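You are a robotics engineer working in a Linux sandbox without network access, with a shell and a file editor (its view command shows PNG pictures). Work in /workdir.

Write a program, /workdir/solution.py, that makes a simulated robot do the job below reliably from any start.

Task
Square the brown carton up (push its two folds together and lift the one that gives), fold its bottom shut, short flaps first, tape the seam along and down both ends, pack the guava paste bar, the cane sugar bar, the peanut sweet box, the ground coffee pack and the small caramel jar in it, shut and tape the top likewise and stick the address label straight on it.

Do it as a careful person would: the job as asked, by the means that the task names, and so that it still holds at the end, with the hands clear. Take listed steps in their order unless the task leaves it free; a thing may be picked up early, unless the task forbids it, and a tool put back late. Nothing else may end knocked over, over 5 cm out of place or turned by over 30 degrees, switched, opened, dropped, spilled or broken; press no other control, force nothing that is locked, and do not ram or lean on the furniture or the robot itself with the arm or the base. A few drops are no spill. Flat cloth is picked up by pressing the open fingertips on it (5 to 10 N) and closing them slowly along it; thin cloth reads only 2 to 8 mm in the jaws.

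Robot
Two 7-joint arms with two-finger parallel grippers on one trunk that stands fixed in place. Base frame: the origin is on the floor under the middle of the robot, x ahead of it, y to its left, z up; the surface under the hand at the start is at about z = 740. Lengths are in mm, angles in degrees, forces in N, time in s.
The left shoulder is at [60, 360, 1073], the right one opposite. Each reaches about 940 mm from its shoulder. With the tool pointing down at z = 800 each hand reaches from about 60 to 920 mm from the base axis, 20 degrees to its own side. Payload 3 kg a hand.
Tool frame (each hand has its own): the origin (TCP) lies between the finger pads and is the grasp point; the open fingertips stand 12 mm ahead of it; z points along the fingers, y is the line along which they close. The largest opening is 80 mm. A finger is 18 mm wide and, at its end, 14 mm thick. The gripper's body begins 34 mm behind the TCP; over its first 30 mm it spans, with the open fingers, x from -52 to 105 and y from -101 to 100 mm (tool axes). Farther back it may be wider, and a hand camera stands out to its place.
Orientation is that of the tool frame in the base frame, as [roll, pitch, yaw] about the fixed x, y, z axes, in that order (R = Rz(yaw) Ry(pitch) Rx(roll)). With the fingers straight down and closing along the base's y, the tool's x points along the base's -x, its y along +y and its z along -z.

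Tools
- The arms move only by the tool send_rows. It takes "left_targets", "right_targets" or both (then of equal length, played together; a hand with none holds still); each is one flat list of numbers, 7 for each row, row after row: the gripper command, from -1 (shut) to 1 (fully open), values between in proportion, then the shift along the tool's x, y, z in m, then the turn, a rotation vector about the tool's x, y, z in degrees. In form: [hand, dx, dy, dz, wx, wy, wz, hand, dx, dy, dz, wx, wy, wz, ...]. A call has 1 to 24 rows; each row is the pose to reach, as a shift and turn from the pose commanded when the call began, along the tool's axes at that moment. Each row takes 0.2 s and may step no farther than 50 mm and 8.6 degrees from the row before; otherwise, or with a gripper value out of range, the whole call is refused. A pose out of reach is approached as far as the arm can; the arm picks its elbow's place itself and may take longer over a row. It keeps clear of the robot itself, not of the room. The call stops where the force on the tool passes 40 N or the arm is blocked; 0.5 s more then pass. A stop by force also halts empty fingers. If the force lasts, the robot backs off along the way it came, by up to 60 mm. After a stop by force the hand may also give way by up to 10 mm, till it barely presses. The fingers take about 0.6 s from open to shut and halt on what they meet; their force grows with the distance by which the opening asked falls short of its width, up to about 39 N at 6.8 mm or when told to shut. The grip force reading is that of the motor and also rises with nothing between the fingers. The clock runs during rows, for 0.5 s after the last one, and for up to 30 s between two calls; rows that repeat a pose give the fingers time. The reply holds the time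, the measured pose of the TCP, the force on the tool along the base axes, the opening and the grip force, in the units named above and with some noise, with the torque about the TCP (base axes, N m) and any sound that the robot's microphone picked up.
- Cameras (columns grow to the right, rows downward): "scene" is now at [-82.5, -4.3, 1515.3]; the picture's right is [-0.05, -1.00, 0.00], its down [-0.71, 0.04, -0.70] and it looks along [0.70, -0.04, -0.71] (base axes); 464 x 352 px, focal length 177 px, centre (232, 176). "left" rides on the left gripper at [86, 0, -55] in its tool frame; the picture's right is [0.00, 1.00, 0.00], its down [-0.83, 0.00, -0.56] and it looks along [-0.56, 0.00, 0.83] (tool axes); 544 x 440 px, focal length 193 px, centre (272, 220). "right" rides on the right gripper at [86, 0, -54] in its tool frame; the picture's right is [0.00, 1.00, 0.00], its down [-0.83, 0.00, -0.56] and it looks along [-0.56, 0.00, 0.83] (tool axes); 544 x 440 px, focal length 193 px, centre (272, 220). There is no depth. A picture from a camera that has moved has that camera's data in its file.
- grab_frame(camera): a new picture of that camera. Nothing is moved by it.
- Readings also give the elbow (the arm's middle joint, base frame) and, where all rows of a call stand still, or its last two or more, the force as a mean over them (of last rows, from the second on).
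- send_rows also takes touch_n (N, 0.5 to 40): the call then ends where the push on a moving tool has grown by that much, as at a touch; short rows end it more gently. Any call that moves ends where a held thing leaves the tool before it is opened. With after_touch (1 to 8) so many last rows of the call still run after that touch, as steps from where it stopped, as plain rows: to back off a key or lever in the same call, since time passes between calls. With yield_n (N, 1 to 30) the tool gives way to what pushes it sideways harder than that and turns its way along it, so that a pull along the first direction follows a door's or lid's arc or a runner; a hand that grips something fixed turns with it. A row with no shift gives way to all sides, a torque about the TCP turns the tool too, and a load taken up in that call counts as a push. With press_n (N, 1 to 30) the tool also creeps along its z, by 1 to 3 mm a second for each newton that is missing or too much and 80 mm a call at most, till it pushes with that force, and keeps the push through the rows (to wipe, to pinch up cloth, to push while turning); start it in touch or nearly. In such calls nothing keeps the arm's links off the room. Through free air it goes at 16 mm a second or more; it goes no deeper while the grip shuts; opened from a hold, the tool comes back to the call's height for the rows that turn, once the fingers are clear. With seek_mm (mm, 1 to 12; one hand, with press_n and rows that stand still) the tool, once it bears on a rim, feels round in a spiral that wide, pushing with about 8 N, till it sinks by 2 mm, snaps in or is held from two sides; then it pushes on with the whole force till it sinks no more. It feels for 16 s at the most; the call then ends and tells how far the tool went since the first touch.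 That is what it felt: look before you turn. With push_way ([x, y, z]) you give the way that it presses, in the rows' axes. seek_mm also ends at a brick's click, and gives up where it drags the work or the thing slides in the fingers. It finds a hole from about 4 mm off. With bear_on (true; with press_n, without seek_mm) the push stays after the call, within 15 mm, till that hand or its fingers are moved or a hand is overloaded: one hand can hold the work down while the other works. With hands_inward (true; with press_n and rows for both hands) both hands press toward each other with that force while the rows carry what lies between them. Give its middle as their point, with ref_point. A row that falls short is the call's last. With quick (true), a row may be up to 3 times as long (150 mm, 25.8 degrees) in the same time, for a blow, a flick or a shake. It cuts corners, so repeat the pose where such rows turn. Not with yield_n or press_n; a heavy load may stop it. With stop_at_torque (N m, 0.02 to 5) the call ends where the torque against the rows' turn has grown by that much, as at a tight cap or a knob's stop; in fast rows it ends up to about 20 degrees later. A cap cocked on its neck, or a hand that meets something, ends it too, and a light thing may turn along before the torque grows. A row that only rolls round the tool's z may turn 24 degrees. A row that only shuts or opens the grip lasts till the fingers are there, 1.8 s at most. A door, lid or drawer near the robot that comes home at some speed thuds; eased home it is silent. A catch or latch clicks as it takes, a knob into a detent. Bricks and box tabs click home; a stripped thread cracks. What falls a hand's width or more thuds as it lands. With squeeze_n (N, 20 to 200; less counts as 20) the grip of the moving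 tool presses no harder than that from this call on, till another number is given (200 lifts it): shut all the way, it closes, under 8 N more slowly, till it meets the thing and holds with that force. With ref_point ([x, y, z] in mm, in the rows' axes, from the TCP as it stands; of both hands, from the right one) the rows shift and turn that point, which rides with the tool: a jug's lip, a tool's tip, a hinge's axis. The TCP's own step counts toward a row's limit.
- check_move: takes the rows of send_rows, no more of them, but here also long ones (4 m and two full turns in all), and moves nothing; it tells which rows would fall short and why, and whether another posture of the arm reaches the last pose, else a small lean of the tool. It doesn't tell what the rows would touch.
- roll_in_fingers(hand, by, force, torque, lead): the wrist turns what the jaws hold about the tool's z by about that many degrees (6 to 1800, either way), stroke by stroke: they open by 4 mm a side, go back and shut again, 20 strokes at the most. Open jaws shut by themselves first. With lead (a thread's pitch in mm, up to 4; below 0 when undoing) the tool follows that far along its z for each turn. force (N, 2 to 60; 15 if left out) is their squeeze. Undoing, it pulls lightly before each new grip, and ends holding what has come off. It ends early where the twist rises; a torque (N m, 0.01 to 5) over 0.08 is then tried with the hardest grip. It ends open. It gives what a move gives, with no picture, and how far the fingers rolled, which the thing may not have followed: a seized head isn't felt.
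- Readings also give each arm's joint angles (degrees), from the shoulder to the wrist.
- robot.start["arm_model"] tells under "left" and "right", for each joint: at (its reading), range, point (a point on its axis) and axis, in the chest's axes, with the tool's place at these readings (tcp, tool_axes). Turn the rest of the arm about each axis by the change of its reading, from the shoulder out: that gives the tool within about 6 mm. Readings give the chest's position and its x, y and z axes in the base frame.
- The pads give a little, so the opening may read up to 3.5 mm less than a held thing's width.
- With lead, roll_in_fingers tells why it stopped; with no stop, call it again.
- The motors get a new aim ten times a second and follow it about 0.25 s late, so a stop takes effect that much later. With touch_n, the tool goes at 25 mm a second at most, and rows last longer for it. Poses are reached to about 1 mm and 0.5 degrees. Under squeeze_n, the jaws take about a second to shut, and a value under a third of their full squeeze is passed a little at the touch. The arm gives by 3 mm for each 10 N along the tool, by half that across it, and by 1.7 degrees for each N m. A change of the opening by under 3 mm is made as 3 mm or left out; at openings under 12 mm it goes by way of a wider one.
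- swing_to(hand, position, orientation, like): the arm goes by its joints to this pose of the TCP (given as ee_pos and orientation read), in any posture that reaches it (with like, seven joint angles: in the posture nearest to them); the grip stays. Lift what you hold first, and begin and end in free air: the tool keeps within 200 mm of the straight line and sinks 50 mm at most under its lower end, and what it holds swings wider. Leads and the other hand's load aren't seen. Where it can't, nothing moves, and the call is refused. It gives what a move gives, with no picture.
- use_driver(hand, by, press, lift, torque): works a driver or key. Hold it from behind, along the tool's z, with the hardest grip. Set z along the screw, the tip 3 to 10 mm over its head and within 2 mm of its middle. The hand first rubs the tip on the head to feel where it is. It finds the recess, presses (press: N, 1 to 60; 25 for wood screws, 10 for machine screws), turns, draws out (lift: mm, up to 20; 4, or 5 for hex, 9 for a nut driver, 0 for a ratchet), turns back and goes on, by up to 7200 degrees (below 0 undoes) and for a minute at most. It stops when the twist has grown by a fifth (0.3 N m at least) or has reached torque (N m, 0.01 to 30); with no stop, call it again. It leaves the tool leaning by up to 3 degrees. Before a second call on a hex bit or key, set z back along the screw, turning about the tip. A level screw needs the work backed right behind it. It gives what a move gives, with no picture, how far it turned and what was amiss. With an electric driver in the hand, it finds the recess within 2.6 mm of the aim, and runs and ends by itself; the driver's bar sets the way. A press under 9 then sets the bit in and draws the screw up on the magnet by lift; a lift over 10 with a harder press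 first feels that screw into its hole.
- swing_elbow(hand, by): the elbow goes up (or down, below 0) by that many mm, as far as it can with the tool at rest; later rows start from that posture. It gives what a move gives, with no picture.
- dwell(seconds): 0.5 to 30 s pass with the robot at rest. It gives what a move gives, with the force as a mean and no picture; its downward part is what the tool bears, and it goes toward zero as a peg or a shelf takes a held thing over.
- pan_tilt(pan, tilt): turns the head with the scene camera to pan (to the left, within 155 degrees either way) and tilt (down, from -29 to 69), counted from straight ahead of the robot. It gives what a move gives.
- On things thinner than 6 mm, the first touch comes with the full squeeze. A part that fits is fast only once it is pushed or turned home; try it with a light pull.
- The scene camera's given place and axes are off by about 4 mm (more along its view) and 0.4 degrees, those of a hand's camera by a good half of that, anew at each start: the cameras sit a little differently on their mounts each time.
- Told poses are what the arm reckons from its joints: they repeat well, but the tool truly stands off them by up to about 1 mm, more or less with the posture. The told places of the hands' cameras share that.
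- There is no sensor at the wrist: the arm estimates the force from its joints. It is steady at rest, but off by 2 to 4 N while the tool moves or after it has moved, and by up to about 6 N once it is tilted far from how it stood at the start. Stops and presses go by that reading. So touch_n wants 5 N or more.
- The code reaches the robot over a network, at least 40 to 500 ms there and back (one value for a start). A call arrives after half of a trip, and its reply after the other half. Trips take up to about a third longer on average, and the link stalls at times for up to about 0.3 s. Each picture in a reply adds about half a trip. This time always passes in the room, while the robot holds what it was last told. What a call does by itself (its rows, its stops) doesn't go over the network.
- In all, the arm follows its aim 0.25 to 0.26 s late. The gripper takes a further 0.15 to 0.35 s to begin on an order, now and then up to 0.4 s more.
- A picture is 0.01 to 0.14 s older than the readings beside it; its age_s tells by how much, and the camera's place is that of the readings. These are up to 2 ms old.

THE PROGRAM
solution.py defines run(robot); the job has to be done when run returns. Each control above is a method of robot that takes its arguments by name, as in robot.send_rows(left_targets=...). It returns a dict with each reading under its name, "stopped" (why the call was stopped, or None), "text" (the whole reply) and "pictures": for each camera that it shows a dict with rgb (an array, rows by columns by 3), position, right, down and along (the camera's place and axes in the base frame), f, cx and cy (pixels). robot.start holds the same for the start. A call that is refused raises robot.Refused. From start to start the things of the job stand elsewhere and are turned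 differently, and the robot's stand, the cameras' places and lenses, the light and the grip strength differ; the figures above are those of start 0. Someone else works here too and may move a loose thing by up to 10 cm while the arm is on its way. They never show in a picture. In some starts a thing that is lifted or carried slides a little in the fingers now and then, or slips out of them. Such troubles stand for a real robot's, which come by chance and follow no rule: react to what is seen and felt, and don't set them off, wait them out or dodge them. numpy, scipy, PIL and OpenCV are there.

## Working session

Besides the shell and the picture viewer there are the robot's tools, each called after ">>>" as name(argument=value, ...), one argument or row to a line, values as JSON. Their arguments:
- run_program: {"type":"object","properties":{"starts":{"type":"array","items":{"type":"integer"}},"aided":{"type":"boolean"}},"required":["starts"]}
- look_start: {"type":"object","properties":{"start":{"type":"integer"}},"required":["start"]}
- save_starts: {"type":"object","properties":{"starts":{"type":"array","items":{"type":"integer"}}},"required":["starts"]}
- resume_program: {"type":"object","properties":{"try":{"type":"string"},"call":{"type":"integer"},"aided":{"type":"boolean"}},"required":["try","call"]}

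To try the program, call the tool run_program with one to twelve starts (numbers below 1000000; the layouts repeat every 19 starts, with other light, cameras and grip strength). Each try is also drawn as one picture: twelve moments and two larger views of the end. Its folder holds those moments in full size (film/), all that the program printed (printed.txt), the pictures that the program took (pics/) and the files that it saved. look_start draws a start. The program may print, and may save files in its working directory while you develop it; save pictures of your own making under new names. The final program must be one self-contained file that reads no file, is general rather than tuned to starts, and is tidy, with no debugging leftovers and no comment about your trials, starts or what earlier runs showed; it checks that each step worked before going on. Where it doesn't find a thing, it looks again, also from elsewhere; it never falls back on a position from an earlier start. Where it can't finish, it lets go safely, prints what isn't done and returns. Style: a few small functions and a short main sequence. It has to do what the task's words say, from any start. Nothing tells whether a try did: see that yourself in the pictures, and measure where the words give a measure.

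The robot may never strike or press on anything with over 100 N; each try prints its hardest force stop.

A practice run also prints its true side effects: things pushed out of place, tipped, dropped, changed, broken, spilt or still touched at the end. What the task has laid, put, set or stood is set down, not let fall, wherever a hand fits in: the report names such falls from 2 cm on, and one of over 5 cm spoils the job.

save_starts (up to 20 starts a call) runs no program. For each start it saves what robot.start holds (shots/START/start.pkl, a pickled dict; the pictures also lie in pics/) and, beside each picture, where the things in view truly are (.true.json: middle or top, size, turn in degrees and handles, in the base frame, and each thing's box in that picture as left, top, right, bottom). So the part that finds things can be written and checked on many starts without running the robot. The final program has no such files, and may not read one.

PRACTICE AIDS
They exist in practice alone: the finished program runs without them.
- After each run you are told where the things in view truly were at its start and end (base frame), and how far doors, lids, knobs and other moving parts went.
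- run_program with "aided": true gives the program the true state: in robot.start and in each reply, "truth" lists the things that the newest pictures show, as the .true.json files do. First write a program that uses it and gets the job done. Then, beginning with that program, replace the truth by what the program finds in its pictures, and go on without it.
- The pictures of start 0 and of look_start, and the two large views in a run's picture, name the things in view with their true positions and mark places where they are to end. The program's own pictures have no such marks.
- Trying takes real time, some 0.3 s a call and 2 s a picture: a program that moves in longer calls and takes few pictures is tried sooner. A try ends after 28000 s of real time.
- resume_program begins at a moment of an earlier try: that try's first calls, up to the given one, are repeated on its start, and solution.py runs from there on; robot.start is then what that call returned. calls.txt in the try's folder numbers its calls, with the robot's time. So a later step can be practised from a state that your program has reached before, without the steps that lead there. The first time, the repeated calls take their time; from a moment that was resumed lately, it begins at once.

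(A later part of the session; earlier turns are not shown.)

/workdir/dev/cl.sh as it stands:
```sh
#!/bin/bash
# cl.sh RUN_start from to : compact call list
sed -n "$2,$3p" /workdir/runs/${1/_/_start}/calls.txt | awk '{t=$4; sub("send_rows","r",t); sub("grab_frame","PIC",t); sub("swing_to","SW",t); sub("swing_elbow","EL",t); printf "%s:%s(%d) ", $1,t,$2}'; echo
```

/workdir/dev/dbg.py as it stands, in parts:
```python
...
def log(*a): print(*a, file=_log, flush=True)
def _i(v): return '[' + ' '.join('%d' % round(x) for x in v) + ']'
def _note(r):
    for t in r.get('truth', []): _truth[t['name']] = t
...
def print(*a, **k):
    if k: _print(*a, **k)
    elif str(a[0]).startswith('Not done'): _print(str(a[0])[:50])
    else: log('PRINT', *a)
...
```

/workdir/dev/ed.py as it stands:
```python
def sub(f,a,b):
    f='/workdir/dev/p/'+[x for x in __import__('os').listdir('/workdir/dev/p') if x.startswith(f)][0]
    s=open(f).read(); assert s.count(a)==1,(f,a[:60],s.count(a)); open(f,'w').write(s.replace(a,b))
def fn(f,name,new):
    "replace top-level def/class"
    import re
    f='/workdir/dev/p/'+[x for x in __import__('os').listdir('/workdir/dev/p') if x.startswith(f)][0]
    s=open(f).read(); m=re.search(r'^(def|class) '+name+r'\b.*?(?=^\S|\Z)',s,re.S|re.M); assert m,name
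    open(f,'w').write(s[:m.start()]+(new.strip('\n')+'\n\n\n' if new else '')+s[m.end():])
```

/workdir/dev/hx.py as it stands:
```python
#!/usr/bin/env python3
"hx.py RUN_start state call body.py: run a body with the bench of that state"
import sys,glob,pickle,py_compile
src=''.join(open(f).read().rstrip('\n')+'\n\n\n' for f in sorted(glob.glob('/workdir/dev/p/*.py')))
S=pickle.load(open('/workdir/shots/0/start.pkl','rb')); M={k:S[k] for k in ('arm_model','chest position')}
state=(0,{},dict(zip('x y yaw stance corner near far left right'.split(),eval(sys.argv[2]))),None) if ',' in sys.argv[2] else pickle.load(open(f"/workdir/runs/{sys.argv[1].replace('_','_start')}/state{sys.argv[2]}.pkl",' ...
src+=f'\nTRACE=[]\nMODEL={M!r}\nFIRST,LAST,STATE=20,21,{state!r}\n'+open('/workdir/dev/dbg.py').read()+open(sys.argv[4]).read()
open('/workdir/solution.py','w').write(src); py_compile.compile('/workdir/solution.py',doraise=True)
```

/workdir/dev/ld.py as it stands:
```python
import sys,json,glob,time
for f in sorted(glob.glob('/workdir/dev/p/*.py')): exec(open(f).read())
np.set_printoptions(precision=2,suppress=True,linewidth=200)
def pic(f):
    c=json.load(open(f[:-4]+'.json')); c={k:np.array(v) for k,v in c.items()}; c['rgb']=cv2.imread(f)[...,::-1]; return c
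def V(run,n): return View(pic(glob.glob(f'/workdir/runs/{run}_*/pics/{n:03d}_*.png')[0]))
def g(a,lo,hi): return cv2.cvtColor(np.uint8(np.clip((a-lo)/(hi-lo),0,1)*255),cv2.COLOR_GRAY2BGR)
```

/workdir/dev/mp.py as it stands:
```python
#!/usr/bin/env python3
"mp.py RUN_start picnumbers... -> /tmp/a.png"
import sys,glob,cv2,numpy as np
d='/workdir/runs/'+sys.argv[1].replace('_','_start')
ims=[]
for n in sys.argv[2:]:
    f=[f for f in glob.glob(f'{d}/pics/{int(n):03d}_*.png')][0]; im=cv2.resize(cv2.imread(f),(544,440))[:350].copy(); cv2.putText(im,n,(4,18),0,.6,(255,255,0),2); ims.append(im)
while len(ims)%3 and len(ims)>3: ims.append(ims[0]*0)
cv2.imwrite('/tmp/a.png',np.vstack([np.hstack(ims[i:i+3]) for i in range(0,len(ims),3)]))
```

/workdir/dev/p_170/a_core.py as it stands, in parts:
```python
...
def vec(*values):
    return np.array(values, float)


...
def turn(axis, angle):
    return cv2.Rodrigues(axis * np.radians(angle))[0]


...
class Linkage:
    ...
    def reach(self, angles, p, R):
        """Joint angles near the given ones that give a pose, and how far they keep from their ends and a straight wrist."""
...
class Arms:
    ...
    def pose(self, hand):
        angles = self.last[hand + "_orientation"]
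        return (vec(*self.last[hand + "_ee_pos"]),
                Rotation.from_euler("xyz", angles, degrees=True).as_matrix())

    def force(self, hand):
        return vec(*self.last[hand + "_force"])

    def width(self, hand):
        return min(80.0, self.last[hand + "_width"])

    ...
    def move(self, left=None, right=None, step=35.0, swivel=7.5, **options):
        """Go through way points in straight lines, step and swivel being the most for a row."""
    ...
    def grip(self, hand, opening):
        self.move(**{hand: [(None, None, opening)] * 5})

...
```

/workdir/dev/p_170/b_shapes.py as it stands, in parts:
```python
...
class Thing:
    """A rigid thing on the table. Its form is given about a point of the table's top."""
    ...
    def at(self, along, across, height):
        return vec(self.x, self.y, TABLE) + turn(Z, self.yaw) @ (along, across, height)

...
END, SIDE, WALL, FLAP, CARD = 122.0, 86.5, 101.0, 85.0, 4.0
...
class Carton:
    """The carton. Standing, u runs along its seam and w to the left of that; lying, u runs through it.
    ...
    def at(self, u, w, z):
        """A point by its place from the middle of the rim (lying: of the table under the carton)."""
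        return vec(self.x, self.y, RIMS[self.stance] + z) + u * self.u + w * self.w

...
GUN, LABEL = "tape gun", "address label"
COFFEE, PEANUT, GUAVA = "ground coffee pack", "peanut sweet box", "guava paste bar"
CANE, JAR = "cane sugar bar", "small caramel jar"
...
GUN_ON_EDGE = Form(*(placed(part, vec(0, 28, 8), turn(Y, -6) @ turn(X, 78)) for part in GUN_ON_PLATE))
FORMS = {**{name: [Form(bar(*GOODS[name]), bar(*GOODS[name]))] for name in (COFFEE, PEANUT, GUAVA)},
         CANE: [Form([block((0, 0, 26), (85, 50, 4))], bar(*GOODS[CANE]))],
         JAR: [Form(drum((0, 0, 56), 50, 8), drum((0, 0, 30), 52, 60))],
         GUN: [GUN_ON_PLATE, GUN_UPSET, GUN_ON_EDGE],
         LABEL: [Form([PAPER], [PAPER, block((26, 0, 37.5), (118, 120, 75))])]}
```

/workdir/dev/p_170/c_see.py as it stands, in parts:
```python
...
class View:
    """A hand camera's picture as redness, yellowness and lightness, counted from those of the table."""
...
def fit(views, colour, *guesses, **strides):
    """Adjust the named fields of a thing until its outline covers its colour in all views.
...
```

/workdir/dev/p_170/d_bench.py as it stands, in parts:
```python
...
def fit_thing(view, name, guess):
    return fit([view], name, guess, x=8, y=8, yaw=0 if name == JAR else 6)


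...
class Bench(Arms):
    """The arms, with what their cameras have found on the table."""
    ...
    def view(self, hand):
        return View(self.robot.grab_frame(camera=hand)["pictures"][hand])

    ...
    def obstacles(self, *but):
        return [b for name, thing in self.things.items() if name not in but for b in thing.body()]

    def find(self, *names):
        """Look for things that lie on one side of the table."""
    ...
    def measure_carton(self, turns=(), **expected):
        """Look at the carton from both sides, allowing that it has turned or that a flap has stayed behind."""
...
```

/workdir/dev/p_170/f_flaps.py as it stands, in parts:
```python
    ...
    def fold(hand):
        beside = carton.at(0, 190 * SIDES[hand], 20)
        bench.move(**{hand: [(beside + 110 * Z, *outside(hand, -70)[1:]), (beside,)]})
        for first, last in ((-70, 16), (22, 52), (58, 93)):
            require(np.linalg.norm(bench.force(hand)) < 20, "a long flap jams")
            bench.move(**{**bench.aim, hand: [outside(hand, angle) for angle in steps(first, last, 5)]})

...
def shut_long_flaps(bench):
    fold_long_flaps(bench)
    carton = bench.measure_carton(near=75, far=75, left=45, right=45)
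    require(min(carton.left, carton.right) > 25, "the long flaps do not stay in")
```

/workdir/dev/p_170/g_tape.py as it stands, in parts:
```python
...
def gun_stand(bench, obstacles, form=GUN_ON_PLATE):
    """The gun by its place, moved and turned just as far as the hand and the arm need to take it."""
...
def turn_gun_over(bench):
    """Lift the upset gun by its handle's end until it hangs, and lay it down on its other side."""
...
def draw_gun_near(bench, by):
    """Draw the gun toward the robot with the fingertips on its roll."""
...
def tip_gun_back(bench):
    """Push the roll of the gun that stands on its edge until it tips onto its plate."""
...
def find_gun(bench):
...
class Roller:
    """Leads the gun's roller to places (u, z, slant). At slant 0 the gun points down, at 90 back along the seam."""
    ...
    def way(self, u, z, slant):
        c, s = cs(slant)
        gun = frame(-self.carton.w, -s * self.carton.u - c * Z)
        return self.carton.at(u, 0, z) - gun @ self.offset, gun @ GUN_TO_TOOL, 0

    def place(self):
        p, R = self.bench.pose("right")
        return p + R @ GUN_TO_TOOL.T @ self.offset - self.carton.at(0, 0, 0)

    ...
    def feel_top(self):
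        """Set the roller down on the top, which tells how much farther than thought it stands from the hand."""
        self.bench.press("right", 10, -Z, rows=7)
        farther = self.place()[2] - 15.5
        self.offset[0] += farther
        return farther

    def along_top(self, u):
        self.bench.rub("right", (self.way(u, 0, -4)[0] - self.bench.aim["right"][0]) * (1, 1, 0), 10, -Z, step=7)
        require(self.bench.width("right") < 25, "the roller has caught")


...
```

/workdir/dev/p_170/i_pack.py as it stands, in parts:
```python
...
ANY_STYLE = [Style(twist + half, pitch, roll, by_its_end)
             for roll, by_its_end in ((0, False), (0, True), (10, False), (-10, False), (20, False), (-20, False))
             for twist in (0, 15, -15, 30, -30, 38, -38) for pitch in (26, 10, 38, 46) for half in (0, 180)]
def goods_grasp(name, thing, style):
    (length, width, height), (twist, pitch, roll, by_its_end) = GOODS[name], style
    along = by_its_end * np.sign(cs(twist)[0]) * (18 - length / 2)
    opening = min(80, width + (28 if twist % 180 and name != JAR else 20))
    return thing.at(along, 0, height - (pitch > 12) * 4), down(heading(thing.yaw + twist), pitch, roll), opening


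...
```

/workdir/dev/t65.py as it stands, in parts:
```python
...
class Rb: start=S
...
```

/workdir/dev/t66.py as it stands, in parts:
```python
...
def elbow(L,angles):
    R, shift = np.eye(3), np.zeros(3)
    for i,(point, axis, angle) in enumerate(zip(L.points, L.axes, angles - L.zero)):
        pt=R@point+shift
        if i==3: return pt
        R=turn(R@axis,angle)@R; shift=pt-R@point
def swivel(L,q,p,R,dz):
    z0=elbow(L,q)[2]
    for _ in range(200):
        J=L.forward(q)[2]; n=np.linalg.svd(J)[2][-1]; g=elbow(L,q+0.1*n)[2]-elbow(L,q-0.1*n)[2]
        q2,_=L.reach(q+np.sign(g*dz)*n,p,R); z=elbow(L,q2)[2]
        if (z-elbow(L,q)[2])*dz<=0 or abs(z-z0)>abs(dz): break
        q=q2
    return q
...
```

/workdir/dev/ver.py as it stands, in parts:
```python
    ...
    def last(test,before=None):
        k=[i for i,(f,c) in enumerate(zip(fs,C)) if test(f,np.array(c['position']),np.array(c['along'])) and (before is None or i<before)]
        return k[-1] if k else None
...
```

View /tmp/a.png

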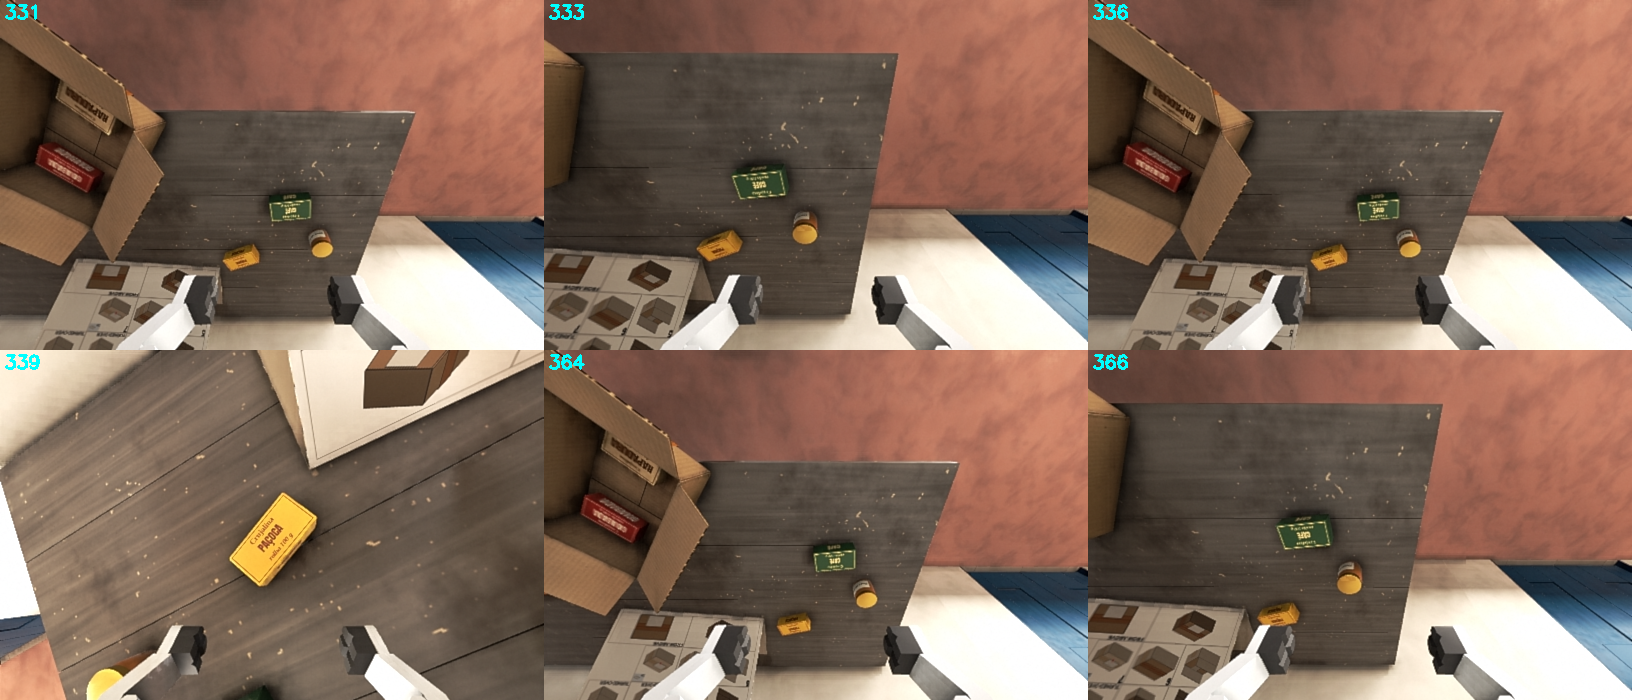

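```bash
cd /workdir/dev; cat > x9.py <<'E'

def run(robot):
    bench=Bench(robot)
    def show(tag):
        _note(robot.grab_frame(camera='left')); t=_truth['peanut sweet box']; log('GOOD',tag,t['centre'],t['yaw'],t['tilt'],'tcp',_i(bench.pose('left')[0]),_i(bench.force('left')),bench.width('left'))
    show('hover')
    for n in (PEANUT,COFFEE,JAR):
        t=_truth.get(n)
        if t: bench.things[n]=Thing(*t['centre'][:2],(t['yaw']+90)%180-90,FORMS[n][0])
    bench.things[PEANUT]=Thing(934,243,-67,FORMS[PEANUT][0])
    bench.things[PEANUT],_=fit_thing(bench.view('left'),PEANUT,bench.things[PEANUT])
    R0=bench.pose('left')[1]
    style=max(ANY_STYLE,key=lambda s: np.trace(goods_grasp(PEANUT,bench.things[PEANUT],s)[1].T@R0)-0.001*np.linalg.norm(goods_grasp(PEANUT,bench.things[PEANUT],s)[0]-130*R0[:,2]-bench.pose('left')[0])); log('GOOD',style)
    p,R,opening=way=goods_grasp(PEANUT,bench.things[PEANUT],style); log('GOOD way',_i(p),opening)
    bench.move(left=(p - 40 * R[:, 2], R, opening)); show('before')
    for k in (30,20,10,0):
        log('GOOD touch',bench.move(left=(p - k * R[:, 2], R, opening), step=5, touch_n=14)); show(k)
    for o in (60,50,0): bench.grip('left',o); show('shut%d'%o)
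    bench.grip('left',opening); show('open')
E
./hx.py 170_214 "623,-22,-41,'upright',90,-50,-50,-50,-50" 292 x9.py
```

```text
{'x': 623, 'y': -22, 'yaw': -41, 'stance': 'upright', 'corner': 90, 'near': -50, 'far': -50, 'left': -50, 'right': -50}
```

>>> resume_program(
  try="170_start214",
  call=292,
  aided=true,
)

```text
start 214: the program ran to its end; ended at 702 s after 20 calls; force stops 0; side effects: none; picture: runs/173_start214/film.png
truly, at the start (base frame, mm): brown carton middle [708.0, 8.0, 742.0], turned -80.0 degrees; guava paste bar middle [644.0, 219.0, 756.0], turned -94.0 degrees; brown carton inside top [664.0, 0.0, 828.0], turned -80.0 degrees; cane sugar bar middle [749.0, 217.0, 754.0], turned 169.0 degrees; peanut sweet box middle [934.0, 243.0, 757.0], turned -67.0 degrees; ground coffee pack middle [765.0, 371.0, 759.0], turned -84.0 degrees; small caramel jar middle [865.0, 455.0, 770.0], turned -39.0 degrees; address label middle [665.0, -553.0, 815.0], turned -117.0 degrees; brown carton back bottom flap middle [645.0, -176.0, 752.0], turned to 0.0 degrees (shut 90.0, open 0.0); brown carton back wall middle [737.0, -159.0, 752.0], turned to 178.0 degrees (shut 90.0, open 0.0); red tape gun middle [766.0, -328.0, 769.0], turned -9.0 degrees; brown carton back top flap middle [830.0, -143.0, 752.0], turned to 0.0 degrees (shut 90.0, open 0.0); brown carton front bottom flap middle [615.0, -8.0, 742.0], turned to 0.0 degrees (shut 90.0, open 0.0); brown carton left bottom flap middle [613.0, 27.0, 749.0], turned to 0.0 degrees (shut 90.0, open 0.0); brown carton left wall middle [701.0, 43.0, 749.0], turned to 2.0 degrees (shut 90.0, open 0.0); brown carton front top flap middle [800.0, 25.0, 742.0], turned to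 0.0 degrees (shut 90.0, open 0.0)
truly, at the end (base frame, mm): brown carton middle [567.0, -87.0, 792.0], turned 139.0 degrees; guava paste bar middle [671.0, -86.0, 763.0], turned -133.0 degrees; brown carton inside top [623.0, -22.0, 748.0], turned 139.0 degrees; cane sugar bar middle [559.0, 15.0, 761.0], turned -133.0 degrees; peanut sweet box middle [1003.0, 262.0, 757.0], turned -74.0 degrees; ground coffee pack middle [765.0, 371.0, 759.0], turned -84.0 degrees; small caramel jar middle [865.0, 455.0, 770.0], turned -39.0 degrees; address label middle [665.0, -553.0, 815.0], turned -117.0 degrees; brown carton back top flap middle [702.0, 72.0, 868.0], turned to -54.2 degrees (shut 90.0, open 0.0); brown carton back wall middle [679.0, 46.0, 792.0], turned to 90.7 degrees (shut 90.0, open 0.0); leaflet middle [1069.0, -51.0, 873.0], turned -95.0 degrees; brown carton front top flap middle [547.0, -110.0, 874.0], turned to -44.0 degrees (shut 90.0, open 0.0); brown carton back bottom flap middle [651.0, 13.0, 742.0], turned to 90.0 degrees (shut 90.0, open 0.0); brown carton left top flap middle [740.0, -121.0, 867.0], turned to -49.3 degrees (shut 90.0, open 0.0); brown carton left bottom flap middle [682.0, -72.0, 746.0], turned to 89.8 degrees (shut 90.0, open 0.0); brown carton left wall middle [715.0, -100.0, 792.0], turned to 89.3 degrees (shut 90.0, open 0.0)
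truly, parts that move: brown carton back bottom flap turns from 90 (shut) to 0 (open) degrees: 0 at the start, -89.3 to 90.3 on the way, 90 at the end; brown carton back wall turns from 90 (shut) to 0 (open) degrees: 178 at the start, 45 to 178 on the way, 90.7 at the end; brown carton back top flap turns from 90 (shut) to 0 (open) degrees: 0 at the start, -108.4 to 2.6 on the way, -54.2 at the end; brown carton front bottom flap turns from 90 (shut) to 0 (open) degrees: 0 at the start, -109.1 to 90.3 on the way, 90.1 at the end; brown carton left bottom flap turns from 90 (shut) to 0 (open) degrees: 0 at the start, 0 to 123.7 on the way, 89.8 at the end; brown carton left wall turns from 90 (shut) to 0 (open) degrees: 2 at the start, 2 to 135 on the way, 89.3 at the end; brown carton front top flap turns from 90 (shut) to 0 (open) degrees: 0 at the start, -88.9 to 1.1 on the way, -44 at the end; brown carton left top flap turns from 90 (shut) to 0 (open) degrees: 0 at the start, -99.7 to 0.1 on the way, -49.3 at the end
```

```bash
cd /workdir/runs/173_start214; grep "GOOD\|FIT\|reach" log.txt | cut -c1-170; grep -n "def room" -B22 -A14 /workdir/dev/p/b_shapes.py | cut -d- -f2-
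```

```text
GOOD hover [934.0, 243.0, 757.0] -67.0 0 tcp [854 263 871] [-1 0 1] 72.6
FIT 293 peanut s 0.99 932 242 -67 | err -2.0 -0.5 0.0 tilt 0
GOOD Style(twist=38, pitch=38, roll=10, by_its_end=False)
GOOD way [932 242 770] 73
GOOD before [1003.0, 262.0, 757.0] -74.0 0 tcp [907 249 802] [0 0 -1] 72.6
GOOD touch False
GOOD 30 [1003.0, 262.0, 757.0] -74.0 0 tcp [915 248 794] [-1 0 0] 72.6
GOOD touch False
GOOD 20 [1003.0, 262.0, 757.0] -74.0 0 tcp [920 247 786] [-2 0 -2] 72.6
GOOD touch False
GOOD 10 [1003.0, 262.0, 757.0] -74.0 0 tcp [925 244 778] [-1 0 -2] 72.6
GOOD touch False
GOOD 0 [1003.0, 262.0, 757.0] -74.0 0 tcp [932 243 770] [-2 0 -1] 72.6
GOOD shut60 [1003.0, 262.0, 757.0] -74.0 0 tcp [932 243 770] [-2 0 -1] 59.7
GOOD shut50 [1003.0, 262.0, 757.0] -74.0 0 tcp [932 243 770] [-2 0 -1] 49.8
GOOD shut0 [1003.0, 262.0, 757.0] -74.0 0 tcp [932 243 770] [-2 0 -1] 0.0
GOOD open [1003.0, 262.0, 757.0] -74.0 0 tcp [932 243 770] [-2 0 -1] 72.9


def skin(b, spacing=12):
    """Points spread over a block's faces."""
    grid = np.array(list(product(*(steps(-h, h, spacing) for h in b.half))))
    return b.middle + grid[np.isclose(abs(grid), b.half).any(1)] @ b.axes.T


def gap(points, blocks):
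    """The least distance from points to blocks, below 0 where they enter one."""
    beyond = [abs((points - b.middle) @ b.axes) - b.half for b in blocks]
    return min(((np.linalg.norm(np.maximum(d, 0), axis=1) + np.minimum(d.max(1), 0)).min() for d in beyond),
               default=np.inf)


HAND = np.vstack([skin(b) for b in (
    block((0, 0, -72), (56, 200, 76)), block((-37, 0, -63), (30, 30, 43)),
    block((88, 0, -63), (33, 20, 43)), *drum((0, 0, -220), 96, 220)[::2])])
TABLE_TOP = block((870, 0, TABLE - 50), (700, 1600, 100))
FINGER = skin(block((0, 0, -11), (18, 14, 46)), 8)


43:def room(way, blocks):
    """How far a hand keeps from blocks at these way points."""
    return min((gap(np.vstack([HAND, FINGER + (opening / 2 + 7) * Y, FINGER - (opening / 2 + 7) * Y]) @ R.T + p, blocks)
                for p, R, opening in way), default=np.inf)


def nearest_first(wanted, low, high, step=5):
    return sorted(steps(low, high, step), key=lambda value: abs(value - wanted))


Form = namedtuple("Form", "coloured solid", defaults=[()])


@dataclass(frozen=True)
class Thing:
```

```bash
cd /workdir/dev; cat > t72.py <<'E'
from ld import *
d='/workdir/runs/170_start207/pics/'
def M(a,b,before,turns):
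    views=[View(pic(d+f'{a}_left.png')),View(pic(d+f'{b}_right.png'))]
    pose=dict(x=12,y=12,yaw=6,corner=8); bends=dict(near=16,far=16,left=16,right=16)
    seen,share=fit(views,'card',before,*[replace(before,yaw=before.yaw+t) for t in turns],**pose,**bends); print(a,round(share,2),{k:(round(v) if not isinstance(v,str) else v) for k,v in seen.__dict__.items()}); return seen
c=Carton(626,-20,-45,'upright',near=75,far=75,left=45,right=45)
c=M(465,466,c,())
for a,b in ((494,495),(516,517),(584,585),(605,606),(625,626),(667,668)): c=M(a,b,c,(-25,25,-50,50))
E
python3 t72.py; ./mp.py 170_207 529 532 547
```

```text
465 0.99 {'x': 624, 'y': -34, 'yaw': -43, 'stance': 'upright', 'corner': 92, 'near': 91, 'far': 91, 'left': 46, 'right': 58}
494 0.99 {'x': 626, 'y': -34, 'yaw': -43, 'stance': 'upright', 'corner': 92, 'near': 91, 'far': 91, 'left': 45, 'right': 55}
516 0.98 {'x': 626, 'y': -34, 'yaw': -43, 'stance': 'upright', 'corner': 92, 'near': 91, 'far': 91, 'left': 45, 'right': 55}
584 0.98 {'x': 590, 'y': -55, 'yaw': -63, 'stance': 'upright', 'corner': 92, 'near': 91, 'far': 91, 'left': -4, 'right': 51}
605 0.98 {'x': 590, 'y': -53, 'yaw': -64, 'stance': 'upright', 'corner': 91, 'near': 91, 'far': 91, 'left': -4, 'right': 53}
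625 0.98 {'x': 590, 'y': -53, 'yaw': -64, 'stance': 'upright', 'corner': 91, 'near': 91, 'far': 91, 'left': -3, 'right': 52}
667 0.98 {'x': 590, 'y': -53, 'yaw': -64, 'stance': 'upright', 'corner': 91, 'near': 91, 'far': 91, 'left': -4, 'right': 53}
```

View /tmp/a.png

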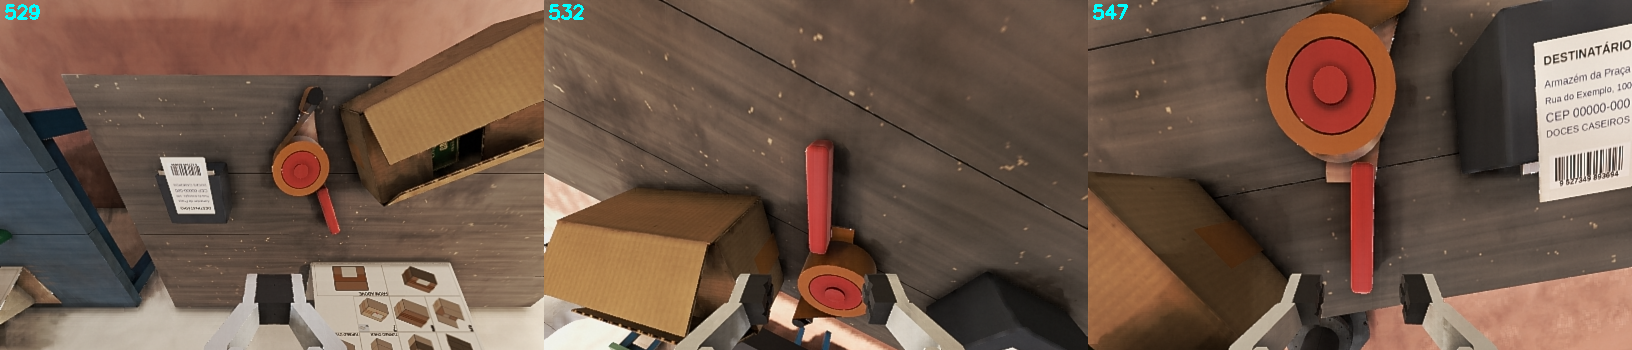

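```bash
cd /workdir/dev; cat > e2.py <<'E'
from ed import sub
sub('f_','''    bench.move(left=[(carton.at(0, 64, 130), None, 80), (carton.at(0, 64, 65),)])
    bench.move(left=(carton.at(0, 64, 5),), step=8)
    fold("right")
    bench.move(left=[(carton.at(0, 64, 70),), (carton.at(0, 100, 130),)])
    fold("left")
''','''    if max(carton.left, carton.right) > 25:  # one of them holds the short flaps already
        fold("right")
    else:
        bench.move(left=[(carton.at(0, 64, 130), None, 80), (carton.at(0, 64, 65),)])
        bench.move(left=(carton.at(0, 64, 5),), step=8)
        fold("right")
        bench.move(left=[(carton.at(0, 64, 70),), (carton.at(0, 100, 130),)])
    fold("left")
''')
sub('g_','''def find_gun(bench):
    bench.find(GUN)
    if bench.things[GUN].form is GUN_ON_EDGE:
        tip_gun_back(bench)
        bench.find(GUN)
''','''def find_gun(bench):
    """Find the gun, and right it or draw it near if it has fallen badly."""
    def look_again():
        bench.measure_carton(turns=TURNS)
        bench.find(GUN)

    bench.find(GUN)
    if bench.things[GUN].form is GUN_ON_EDGE:
        tip_gun_back(bench)
        look_again()
''')
sub('g_','''        draw_gun_near(bench, handle - 750)
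        bench.find(GUN)
''','''        draw_gun_near(bench, handle - 750)
        look_again()
''')
sub('g_','''        turn_gun_over(bench)
        bench.find(GUN)
''','''        turn_gun_over(bench)
        look_again()
''')
sub('g_','''    """See that gun and carton lie where both arms can work."""
    gun, stand = find_gun(bench), gun_stand(bench, bench.obstacles(GUN))
''','''    """See that the long flaps are in, and that gun and carton lie where both arms can work."""
    gun, stand = find_gun(bench), gun_stand(bench, bench.obstacles(GUN))
    if min(bench.carton.left, bench.carton.right) < 25:
        shut_long_flaps(bench)
''')
sub('k_','turns=(-25, 25, -50, 50)','turns=TURNS')
sub('d_','''LOOKOUTS = ((620, 330, 1100, 0), (700, 480, 1060, 0), (800, 260, 1100, 12), (560, 100, 1200, 0))
''','''LOOKOUTS = ((620, 330, 1100, 0), (700, 480, 1060, 0), (800, 260, 1100, 12), (560, 100, 1200, 0))
TURNS = (-25, 25, -50, 50)  # by which a pushed carton may have turned
''')
E
PYTHONPATH=. python3 e2.py; ./cl.sh 170_211 125 230; ./cl.sh 166_184 375 410
```

```text
125:r(261) 126:r(263) 127:SW(265) 128:SW(267) 129:PIC(267) 130:PIC(267) 131:SW(270) 132:SW(273) 133:r(274) 134:r(276) 135:r(278) 136:r(283) 137:r(285) 138:r(288) 139:r(289) 140:r(291) 141:r(296) 142:r(298) 143:r(301) 144:dwell(311) 145:r(314) 146:SW(317) 147:SW(320) 148:PIC(320) 149:PIC(320) 150:SW(325) 151:PIC(325) 152:SW(333) 153:r(334) 154:PIC(335) 155:r(336) 156:r(338) 157:r(341) 158:r(344) 159:r(346) 160:r(348) 161:SW(353) 162:SW(357) 163:r(359) 164:PIC(359) 165:r(361) 166:r(363) 167:r(365) 168:r(367) 169:r(368) 170:r(374) 171:r(375) 172:EL(377) 173:r(381) 174:EL(383) 175:r(385) 176:r(388) 177:r(390) 178:r(391) 179:r(394) 180:r(397) 181:r(401) 182:EL(403) 183:r(404) 184:EL(406) 185:r(408) 186:r(410) 187:r(413)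 188:r(415) 189:r(417) 190:r(421) 191:r(422) 192:r(425) 193:r(430) 194:r(437) 195:r(439) 196:r(441) 197:r(447) 198:r(449) 199:r(450) 200:SW(456) 201:r(457) 202:r(460) 203:r(462) 204:r(464) 205:r(467) 206:SW(472) 207:r(473) 208:r(475) 209:r(477) 210:r(481) 211:SW(485) 212:SW(488) 213:SW(491) 214:PIC(492) 215:PIC(492) 216:SW(497) 217:PIC(497) 218:SW(504) 219:SW(509) 220:r(510) 221:PIC(511) 222:r(512) 223:r(515) 224:r(517) 225:r(518) 226:r(520) 227:r(526) 228:r(528) 229:EL(529) 230:r(533) 
375:r(787) 376:r(789) 377:r(792) 378:r(794) 379:r(796) 380:r(798) 381:r(802) 382:EL(803) 383:r(805) 384:EL(806) 385:r(808) 386:r(810) 387:r(813) 388:r(815) 389:r(817) 390:r(821) 391:r(822) 392:r(825) 393:r(830) 394:r(835) 395:r(837) 396:r(840) 397:r(845) 398:r(847) 399:r(847) 400:SW(853) 401:r(854) 402:r(857) 403:r(859) 404:r(860) 405:r(863) 406:SW(867) 407:r(869) 408:r(871) 409:r(874) 410:r(877) 
```

```bash
cd /workdir/dev; cat t66.py | head -30; grep -l "tape_near_end" ../runs/*/log.txt | tail -5; grep -h "out of reach" $(grep -l "tape_near_end" ../runs/1[3-6]*/log.txt) | grep near_end | cut -c1-330 | head
```

```text
exec(open('t65.py').read().split('for k in (2,3,0)')[0])
def elbow(L,angles):
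    R, shift = np.eye(3), np.zeros(3)
    for i,(point, axis, angle) in enumerate(zip(L.points, L.axes, angles - L.zero)):
        pt=R@point+shift
        if i==3: return pt
        R=turn(R@axis,angle)@R; shift=pt-R@point
def swivel(L,q,p,R,dz):
    z0=elbow(L,q)[2]
    for _ in range(200):
        J=L.forward(q)[2]; n=np.linalg.svd(J)[2][-1]; g=elbow(L,q+0.1*n)[2]-elbow(L,q-0.1*n)[2]
        q2,_=L.reach(q+np.sign(g*dz)*n,p,R); z=elbow(L,q2)[2]
        if (z-elbow(L,q)[2])*dz<=0 or abs(z-z0)>abs(dz): break
        q=q2
    return q
if __name__=='__main__':
  for k,y,yaw in ((2,-20,-45),(3,-18,-40),(0,-8,-38),(4,57,-37),(7,82,-40)):
    B=Bench(Rb()); L=LAY[str(k)]; B.things={n:Thing(*L[KEY[n]],FORMS[n][0]) for n in KEY}; g=gun_stand(B,B.obstacles(GUN))
    c=B.carton=Carton(626,y,yaw,'bottom up',near=88,far=88,left=45,right=50); W=path(B,g); Lk=B.linkage['right']; q=Lk.posture(grasp_ways(gun_grasp(g)))[0]
    for p,R in grasp_ways(gun_grasp(g))[1:4]+W[:-6]: q,m=Lk.reach(q,p,R)
    print(k,'flat',q.round(),elbow(Lk,q).round()); q=swivel(Lk,q,p,R,300); print('   top',q.round(),elbow(Lk,q).round())
    for p,R in W[-6:]: q,m=Lk.reach(q,p,R)
    print('   end',q.round(),elbow(Lk,q).round())
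    for z in (1130,1070): q1=swivel(Lk,q,p,R,min(-1,z-elbow(Lk,q)[2])); print('   ',z,q1.round(),elbow(Lk,q1).round())
    q,_=Lk.reach(vec(5+yaw,62,55,70,35,45,-35),vec(*Roller(B).way(175,-46,60)[0][:2],1050),R); q,_=Lk.reach(q,p+50*Z,R); q,_=Lk.reach(q,p,R); print('   old',q.round(),elbow(Lk,q).round())
../runs/146_start153/log.txt
../runs/146_start154/log.txt
../runs/146_start155/log.txt
../runs/153_start137/log.txt
../runs/158_start137/log.txt
```

```bash
cd /workdir/dev; grep -h "near_end\|along_top\|tape_far_end>elbow\|FELT feel" ../runs/146_start153/log.txt | cut -c1-150 | head -24; cat > t73.py <<'E'
exec(open('t66.py').read().split("if __name__")[0])
B=Bench(Rb()); Lk=B.linkage['right']; Lk.low[4],Lk.high[4]=-164,164; Lk.low[3]=6
def go(q,a,b,n=10):
    r=Roller(B); (p,R,_),(p2,R2,_)=r.way(*a),r.way(*b); s=cv2.Rodrigues(R.T@R2)[0]
    for k in np.linspace(0,1,n+1)[1:]: q,m=Lk.reach(q,p+k*(p2-p),R@cv2.Rodrigues(k*s)[0])
    return q,m
for x,y,yaw in ((626,-25,-45),(626,-25,-40),(620,-40,-48),(626,57,-39)):
    c=B.carton=Carton(x,y,yaw,'upright'); r=Roller(B); p,R,_=r.way(163,-36,60)
    q,_=Lk.reach(vec(5+yaw,62,55,70,35,45,-35),p+100*Z,R); q,_=Lk.reach(q,p,R); print(x,y,yaw,q.round(),elbow(Lk,q).round())
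    wall=135; w=wall-2*END-27
    P=[(163,-36,60),(wall,1,68),(wall-7,26,25),'E',(wall-15,26,10),'E',(108,22,-4),(w+19,15,-4),(w-1,17,-35),(w-9,6,-58),(w-9,-3,-80),(w+9,-41,-80),(w+4,-41,-43),(w-20,50,-70)]
    a=P[0]
    for b in P[1:]:
        if b=='E': q=swivel(Lk,q,*r.way(*a)[:2],1110-elbow(Lk,q)[2]); continue
        q,m=go(q,a,b); a=b
        if b[0]<115: print('   ',b,round(m),q.round(),elbow(Lk,q).round())
E
python3 t73.py
```

```text
FELT feel_wall 137.1
  119 t248 tape_far_end>elbow r[780 -177 1105] F[0 3 -4] w22.1 q[-55 83 90 102 -63 24 5]
  121 t251 tape_far_end>elbow r[744 -142 1128] F[0 2 -5] w22.1 q[-55 85 95 107 -89 29 17]
FELT feel_top -0.8
  124 t258 along_top>rub r[644 -41 1126] F[0 2 4] w21.8 heard: rip, rip
  130 t274 along_top>rub r[546 58 1126] F[2 2 8] w22.1 heard: rip, rip, rip, rip
  131 t280 tape_shut>tape_near_end r[399 209 1005] F[0 0 -4] w22.1
  132 t281 tape_shut>tape_near_end r[392 215 985] F[-1 1 -4] w22.1
  133 t285 tape_shut>tape_near_end r[401 204 948] F[-5 7 -5] w23.8 heard: rip, rip
  134 t289 tape_shut>tape_near_end r[452 154 1041] F[0 0 -5] w23.8
  135 t290 tape_shut>tape_near_end r[454 152 1040] F[-1 1 -5] w23.8
  136 t291 tape_shut>tape_near_end r[457 150 1039] F[0 1 -5] w23.8
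  137 t292 tape_shut>tape_near_end r[458 148 1040] F[-2 4 -3] w23.8 heard: snap
  138 t294 tape_shut>tape_near_end r[418 189 1015] F[0 1 -6] w23.8
  139 t298 tape_shut>tape_near_end r[429 -9 1026] F[0 -1 -4] w21.8
  140 t300 tape_near_end>release l[641 59 965] F[1 -1 -1] w79.9
  141 t301 tape_near_end>release l[683 160 1044] F[0 -1 -3] w79.9
FELT feel_wall 134.0
  426 t823 tape_far_end>elbow r[797 -188 1022] F[0 2 -4] w22.1 q[-53 80 80 102 -40 16 -18]
  428 t826 tape_far_end>elbow r[760 -152 1044] F[0 2 -6] w22.1 q[-54 82 83 105 -81 17 7]
FELT feel_top -1.7
  431 t833 along_top>rub r[658 -58 1042] F[1 0 5] w22.1 heard: rip, rip
  437 t849 along_top>rub r[556 39 1041] F[0 0 7] w22.1 heard: rip, rip, rip, rip
  438 t855 tape_shut>tape_near_end r[405 183 919] F[0 0 -6] w22.1
626 -25 -45 [-36.  78.  56.  70.  35.  43. -53.] [ 358. -491. 1092.]
    (108, 22, -4) 23 [ -54.   73.   81.  110. -114.   15.   36.] [ 307. -557. 1155.]
    (-117.0, 15, -4) 24 [ -45.   75.   90.  128. -139.   40.   68.] [ 334. -518. 1153.]
    (-137.0, 17, -35) 21 [ -28.   60.   88.  132. -143.   65.   66.] [ 341. -415. 1229.]
    (-145.0, 6, -58) 18 [  -7.   54.   76.  130. -146.   82.   61.] [ 335. -312. 1243.]
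    (-145.0, -3, -80) 12 [  13.   56.   60.  125. -152.   96.   52.] [ 323. -227. 1214.]
    (-127.0, -41, -80) 9 [  14.   59.   55.  124. -155.   96.   54.] [ 330. -224. 1195.]
    (-132.0, -41, -43) 15 [ -17.   56.   77.  132. -149.   71.   71.] [ 344. -365. 1233.]
    (-156.0, 50, -70) 21 [   2.   49.   72.  128. -143.   88.   54.] [ 312. -271. 1260.]
626 -25 -40 [-27.  83.  53.  53.  31.  53. -48.] [ 375. -447. 1064.]
    (108, 22, -4) 12 [-49.  64.  73. 107. -96.   4.  24.] [ 313. -531. 1189.]
    (-117.0, 15, -4) 27 [ -46.   70.   88.  127. -137.   31.   68.] [ 325. -519. 1178.]
    (-137.0, 17, -35) 20 [ -32.   55.   89.  135. -144.   57.   68.] [ 324. -430. 1252.]
    (-145.0, 6, -58) 16 [ -11.   48.   77.  135. -148.   76.   64.] [ 319. -329. 1269.]
    (-145.0, -3, -80) 11 [  11.   51.   59.  131. -153.   93.   55.] [ 315. -241. 1238.]
    (-127.0, -41, -80) 7 [  12.   54.   54.  130. -157.   94.   57.] [ 325. -236. 1218.]
    (-132.0, -41, -43) 13 [ -21.   50.   77.  135. -151.   64.   75.] [ 327. -376. 1260.]
    (-156.0, 50, -70) 20 [  -2.   42.   73.  134. -144.   82.   58.] [ 293. -287. 1290.]
620 -40 -48 [-42.  76.  57.  79.  38.  39. -56.] [ 342. -522. 1108.]
    (108, 22, -4) 23 [ -58.   76.   84.  114. -119.   20.   40.] [ 292. -579. 1142.]
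    (-117.0, 15, -4) 21 [ -47.   78.   91.  131. -140.   45.   69.] [ 331. -529. 1142.]
    (-137.0, 17, -35) 21 [ -28.   62.   89.  133. -143.   70.   66.] [ 345. -418. 1221.]
    (-145.0, 6, -58) 18 [  -7.   56.   76.  130. -146.   86.   60.] [ 339. -312. 1235.]
    (-145.0, -3, -80) 13 [  13.   58.   60.  124. -151.   99.   51.] [ 326. -226. 1207.]
    (-127.0, -41, -80) 10 [  14.   60.   56.  123. -154.   99.   53.] [ 333. -224. 1189.]
    (-132.0, -41, -43) 15 [ -18.   58.   78.  132. -149.   75.   70.] [ 349. -368. 1225.]
    (-156.0, 50, -70) 21 [   3.   51.   73.  127. -143.   92.   53.] [ 318. -269. 1252.]
626 57 -39 [-19.  85.  54.  49.  32.  49. -46.] [ 384. -398. 1054.]
    (108, 22, -4) 18 [ -38.   68.   74.  100. -105.   10.   33.] [ 346. -484. 1170.]
    (-117.0, 15, -4) 27 [ -32.   70.   86.  118. -137.   34.   70.] [ 356. -451. 1176.]
    (-137.0, 17, -35) 22 [ -17.   56.   83.  123. -142.   58.   67.] [ 340. -358. 1242.]
    (-145.0, 6, -58) 18 [   3.   52.   71.  122. -146.   76.   61.] [ 323. -268. 1244.]
    (-145.0, -3, -80) 12 [  21.   56.   56.  117. -152.   90.   51.] [ 305. -193. 1209.]
    (-127.0, -41, -80) 8 [  22.   59.   52.  116. -156.   90.   53.] [ 313. -190. 1191.]
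    (-132.0, -41, -43) 15 [  -7.   55.   72.  123. -149.   65.   71.] [ 340. -313. 1234.]
    (-156.0, 50, -70) 20 [  12.   49.   67.  120. -144.   82.   53.] [ 299. -233. 1256.]
```

```bash
cd /workdir/dev; cat > x10.py <<'E'

def run(robot):
    log('TEXT',robot.start['text'][:1500])
E
./hx.py 170_211 "623,-22,-41,'bottom up',90,90,90,90,90" 194 x10.py
```

```text
{'x': 623, 'y': -22, 'yaw': -41, 'stance': 'bottom up', 'corner': 90, 'near': 90, 'far': 90, 'left': 90, 'right': 90}
```

>>> resume_program(
  try="170_start211",
  call=194,
)

```text
start 211: the program ran to its end; ended at 438 s after 0 calls; force stops 0; side effects: sweets carton front bottom is still touched; yard tape gun is still touched; picture: runs/174_start211/film.png
truly, at the start (base frame, mm): brown carton middle [710.0, -25.0, 742.0], turned -90.0 degrees; guava paste bar middle [610.0, 180.0, 756.0], turned -88.0 degrees; brown carton inside top [665.0, -25.0, 828.0], turned -90.0 degrees; cane sugar bar middle [729.0, 157.0, 754.0], turned 79.0 degrees; peanut sweet box middle [841.0, 340.0, 757.0], turned -168.0 degrees; ground coffee pack middle [698.0, 369.0, 759.0], turned -10.0 degrees; small caramel jar middle [868.0, 136.0, 770.0], turned -170.0 degrees; address label middle [695.0, -585.0, 815.0], turned -90.0 degrees; brown carton back bottom flap middle [616.0, -195.0, 752.0], turned to 0.0 degrees (shut 90.0, open 0.0); brown carton front bottom flap middle [616.0, -25.0, 742.0], turned to 0.0 degrees (shut 90.0, open 0.0); brown carton back wall middle [710.0, -195.0, 752.0], turned to 178.0 degrees (shut 90.0, open 0.0); brown carton left bottom flap middle [620.0, 10.0, 749.0], turned to 0.0 degrees (shut 90.0, open 0.0); brown carton left wall middle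 [710.0, 10.0, 749.0], turned to 2.0 degrees (shut 90.0, open 0.0); brown carton back top flap middle [804.0, -195.0, 752.0], turned to 0.0 degrees (shut 90.0, open 0.0); brown carton front top flap middle [804.0, -25.0, 742.0], turned to 0.0 degrees (shut 90.0, open 0.0); brown carton left top flap middle [800.0, 10.0, 749.0], turned to 0.0 degrees (shut 90.0, open 0.0)
truly, at the end (base frame, mm): brown carton middle [687.0, 38.0, 876.0], turned 136.0 degrees; guava paste bar middle [601.0, 461.0, 756.0], turned 90.0 degrees; brown carton inside top [626.0, -24.0, 921.0], turned 136.0 degrees; cane sugar bar middle [632.0, 284.0, 754.0], turned 90.0 degrees; peanut sweet box middle [841.0, 340.0, 757.0], turned -168.0 degrees; ground coffee pack middle [698.0, 369.0, 759.0], turned -10.0 degrees; small caramel jar middle [868.0, 136.0, 770.0], turned -170.0 degrees; address label middle [695.0, -585.0, 815.0], turned -90.0 degrees; brown carton front bottom flap middle [657.0, 7.0, 927.0], turned to 90.3 degrees (shut 90.0, open 0.0); red tape gun middle [452.0, 150.0, 1031.0], turned -44.0 degrees; brown carton back bottom flap middle [593.0, -53.0, 927.0], turned to 90.2 degrees (shut 90.0, open 0.0); brown carton left bottom flap middle [682.0, -77.0, 923.0], turned to 90.0 degrees (shut 90.0, open 0.0); brown carton right wall middle [537.0, 62.0, 876.0], turned to 88.8 degrees (shut 90.0, open 0.0); brown carton front top flap middle [686.0, 38.0, 783.0], turned to 1.1 degrees (shut 90.0, open 0.0); brown carton back wall middle [563.0, -84.0, 876.0], turned to 91.2 degrees (shut 90.0, open 0.0); brown carton left wall middle [712.0, -108.0, 876.0], turned to 88.8 degrees (shut 90.0, open 0.0)
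truly, parts that move: brown carton back bottom flap turns from 90 (shut) to 0 (open) degrees: 0 at the start, -89.6 to 90.3 on the way, 90.2 at the end; brown carton front bottom flap turns from 90 (shut) to 0 (open) degrees: 0 at the start, -109.4 to 90.3 on the way, 90.3 at the end; brown carton back wall turns from 90 (shut) to 0 (open) degrees: 178 at the start, 45 to 178 on the way, 91.2 at the end; brown carton left bottom flap turns from 90 (shut) to 0 (open) degrees: 0 at the start, 0 to 122.3 on the way, 90 at the end; brown carton left wall turns from 90 (shut) to 0 (open) degrees: 2 at the start, 2 to 135 on the way, 88.8 at the end; brown carton back top flap turns from 90 (shut) to 0 (open) degrees: 0 at the start, 0 to 2.7 on the way, 1.8 at the end; brown carton front top flap turns from 90 (shut) to 0 (open) degrees: 0 at the start, -1.3 to 1.9 on the way, 1.1 at the end; brown carton left top flap turns from 90 (shut) to 0 (open) degrees: 0 at the start, 0 to 0 on the way, 0 at the end
```

```bash
cd /workdir/runs/174_start211; cat log.txt | cut -c1-900
```

```text
TEXT t: 437.8
left_ee_pos: [658.5, 42.4, 943.0]
left_orientation: [179.9, 47.2, 45.6]
left_force: [0.2, -2.3, 28.8]
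left_still pressing with: 28
left_wrist_torque: [0.39, 0.41, -0.19]
left_width: 79.8
left_finger_force: 0.0
left_joint angles: [-3.6, 48.5, 29.9, 75.8, 20.9, 81.3, -120.2]
left_elbow: [345.8, 336.9, 1229.0]
right_ee_pos: [419.8, 180.0, 1033.7]
right_orientation: [-102.1, 23.3, -72.7]
right_force: [-0.8, 2.3, -5.9]
right_wrist_torque: [0.3, -0.14, -0.57]
right_width: 21.8
right_finger_force: 44.1
right_joint angles: [133.3, 78.9, -78.5, 107.0, 147.0, -6.7, -129.3]
right_elbow: [-96.2, -76.0, 1117.0]
right hand out of reach, approached as far as the arm can: row 22 (row 22: the arm would meet the robot's body; short by 11.0 mm and 3.0 degrees)
right joints allow a turn about the tool's z of: [260.0, 0.0]
chest position: [-0.6, -0.1, 1073.2]
chest axes: [[1.0, 0.0, 0.0005], [0.0, 1.0, 0.0001], [-0.0005, -0.0001, 1.0]]
head pan, tilt: [-4.8, 43.6]
```

```bash
cd /workdir/dev; cat > x11.py <<'E'

def run(robot):
    bench=Bench(robot); roller=Roller(bench); wall=135
    def show(tag): log('Q',tag,_i(bench.last['right_joint angles']),_i(bench.last['right_elbow']),_i(turn(Z,-bench.carton.yaw)@roller.place()))
    show('start')
    bench.elbow("right", 1110); show('el')
    roller.go((wall - 15, 26, 10), step=12); show('10')
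    bench.elbow("right", 1110); show('el')
    roller.go((54 + 0.4 * wall, 26, -4), (54 + 0.4 * wall, 22, -4), step=12); show('-4')
    roller.feel_top(); show('top')
    for u in (90,60,25): roller.along_top(u); show(u)
E
./hx.py 170_211 "626,-24,-44,'bottom up',90,90,90,90,90" 181 x11.py
```

```text
{'x': 626, 'y': -24, 'yaw': -44, 'stance': 'bottom up', 'corner': 90, 'near': 90, 'far': 90, 'left': 90, 'right': 90}
```

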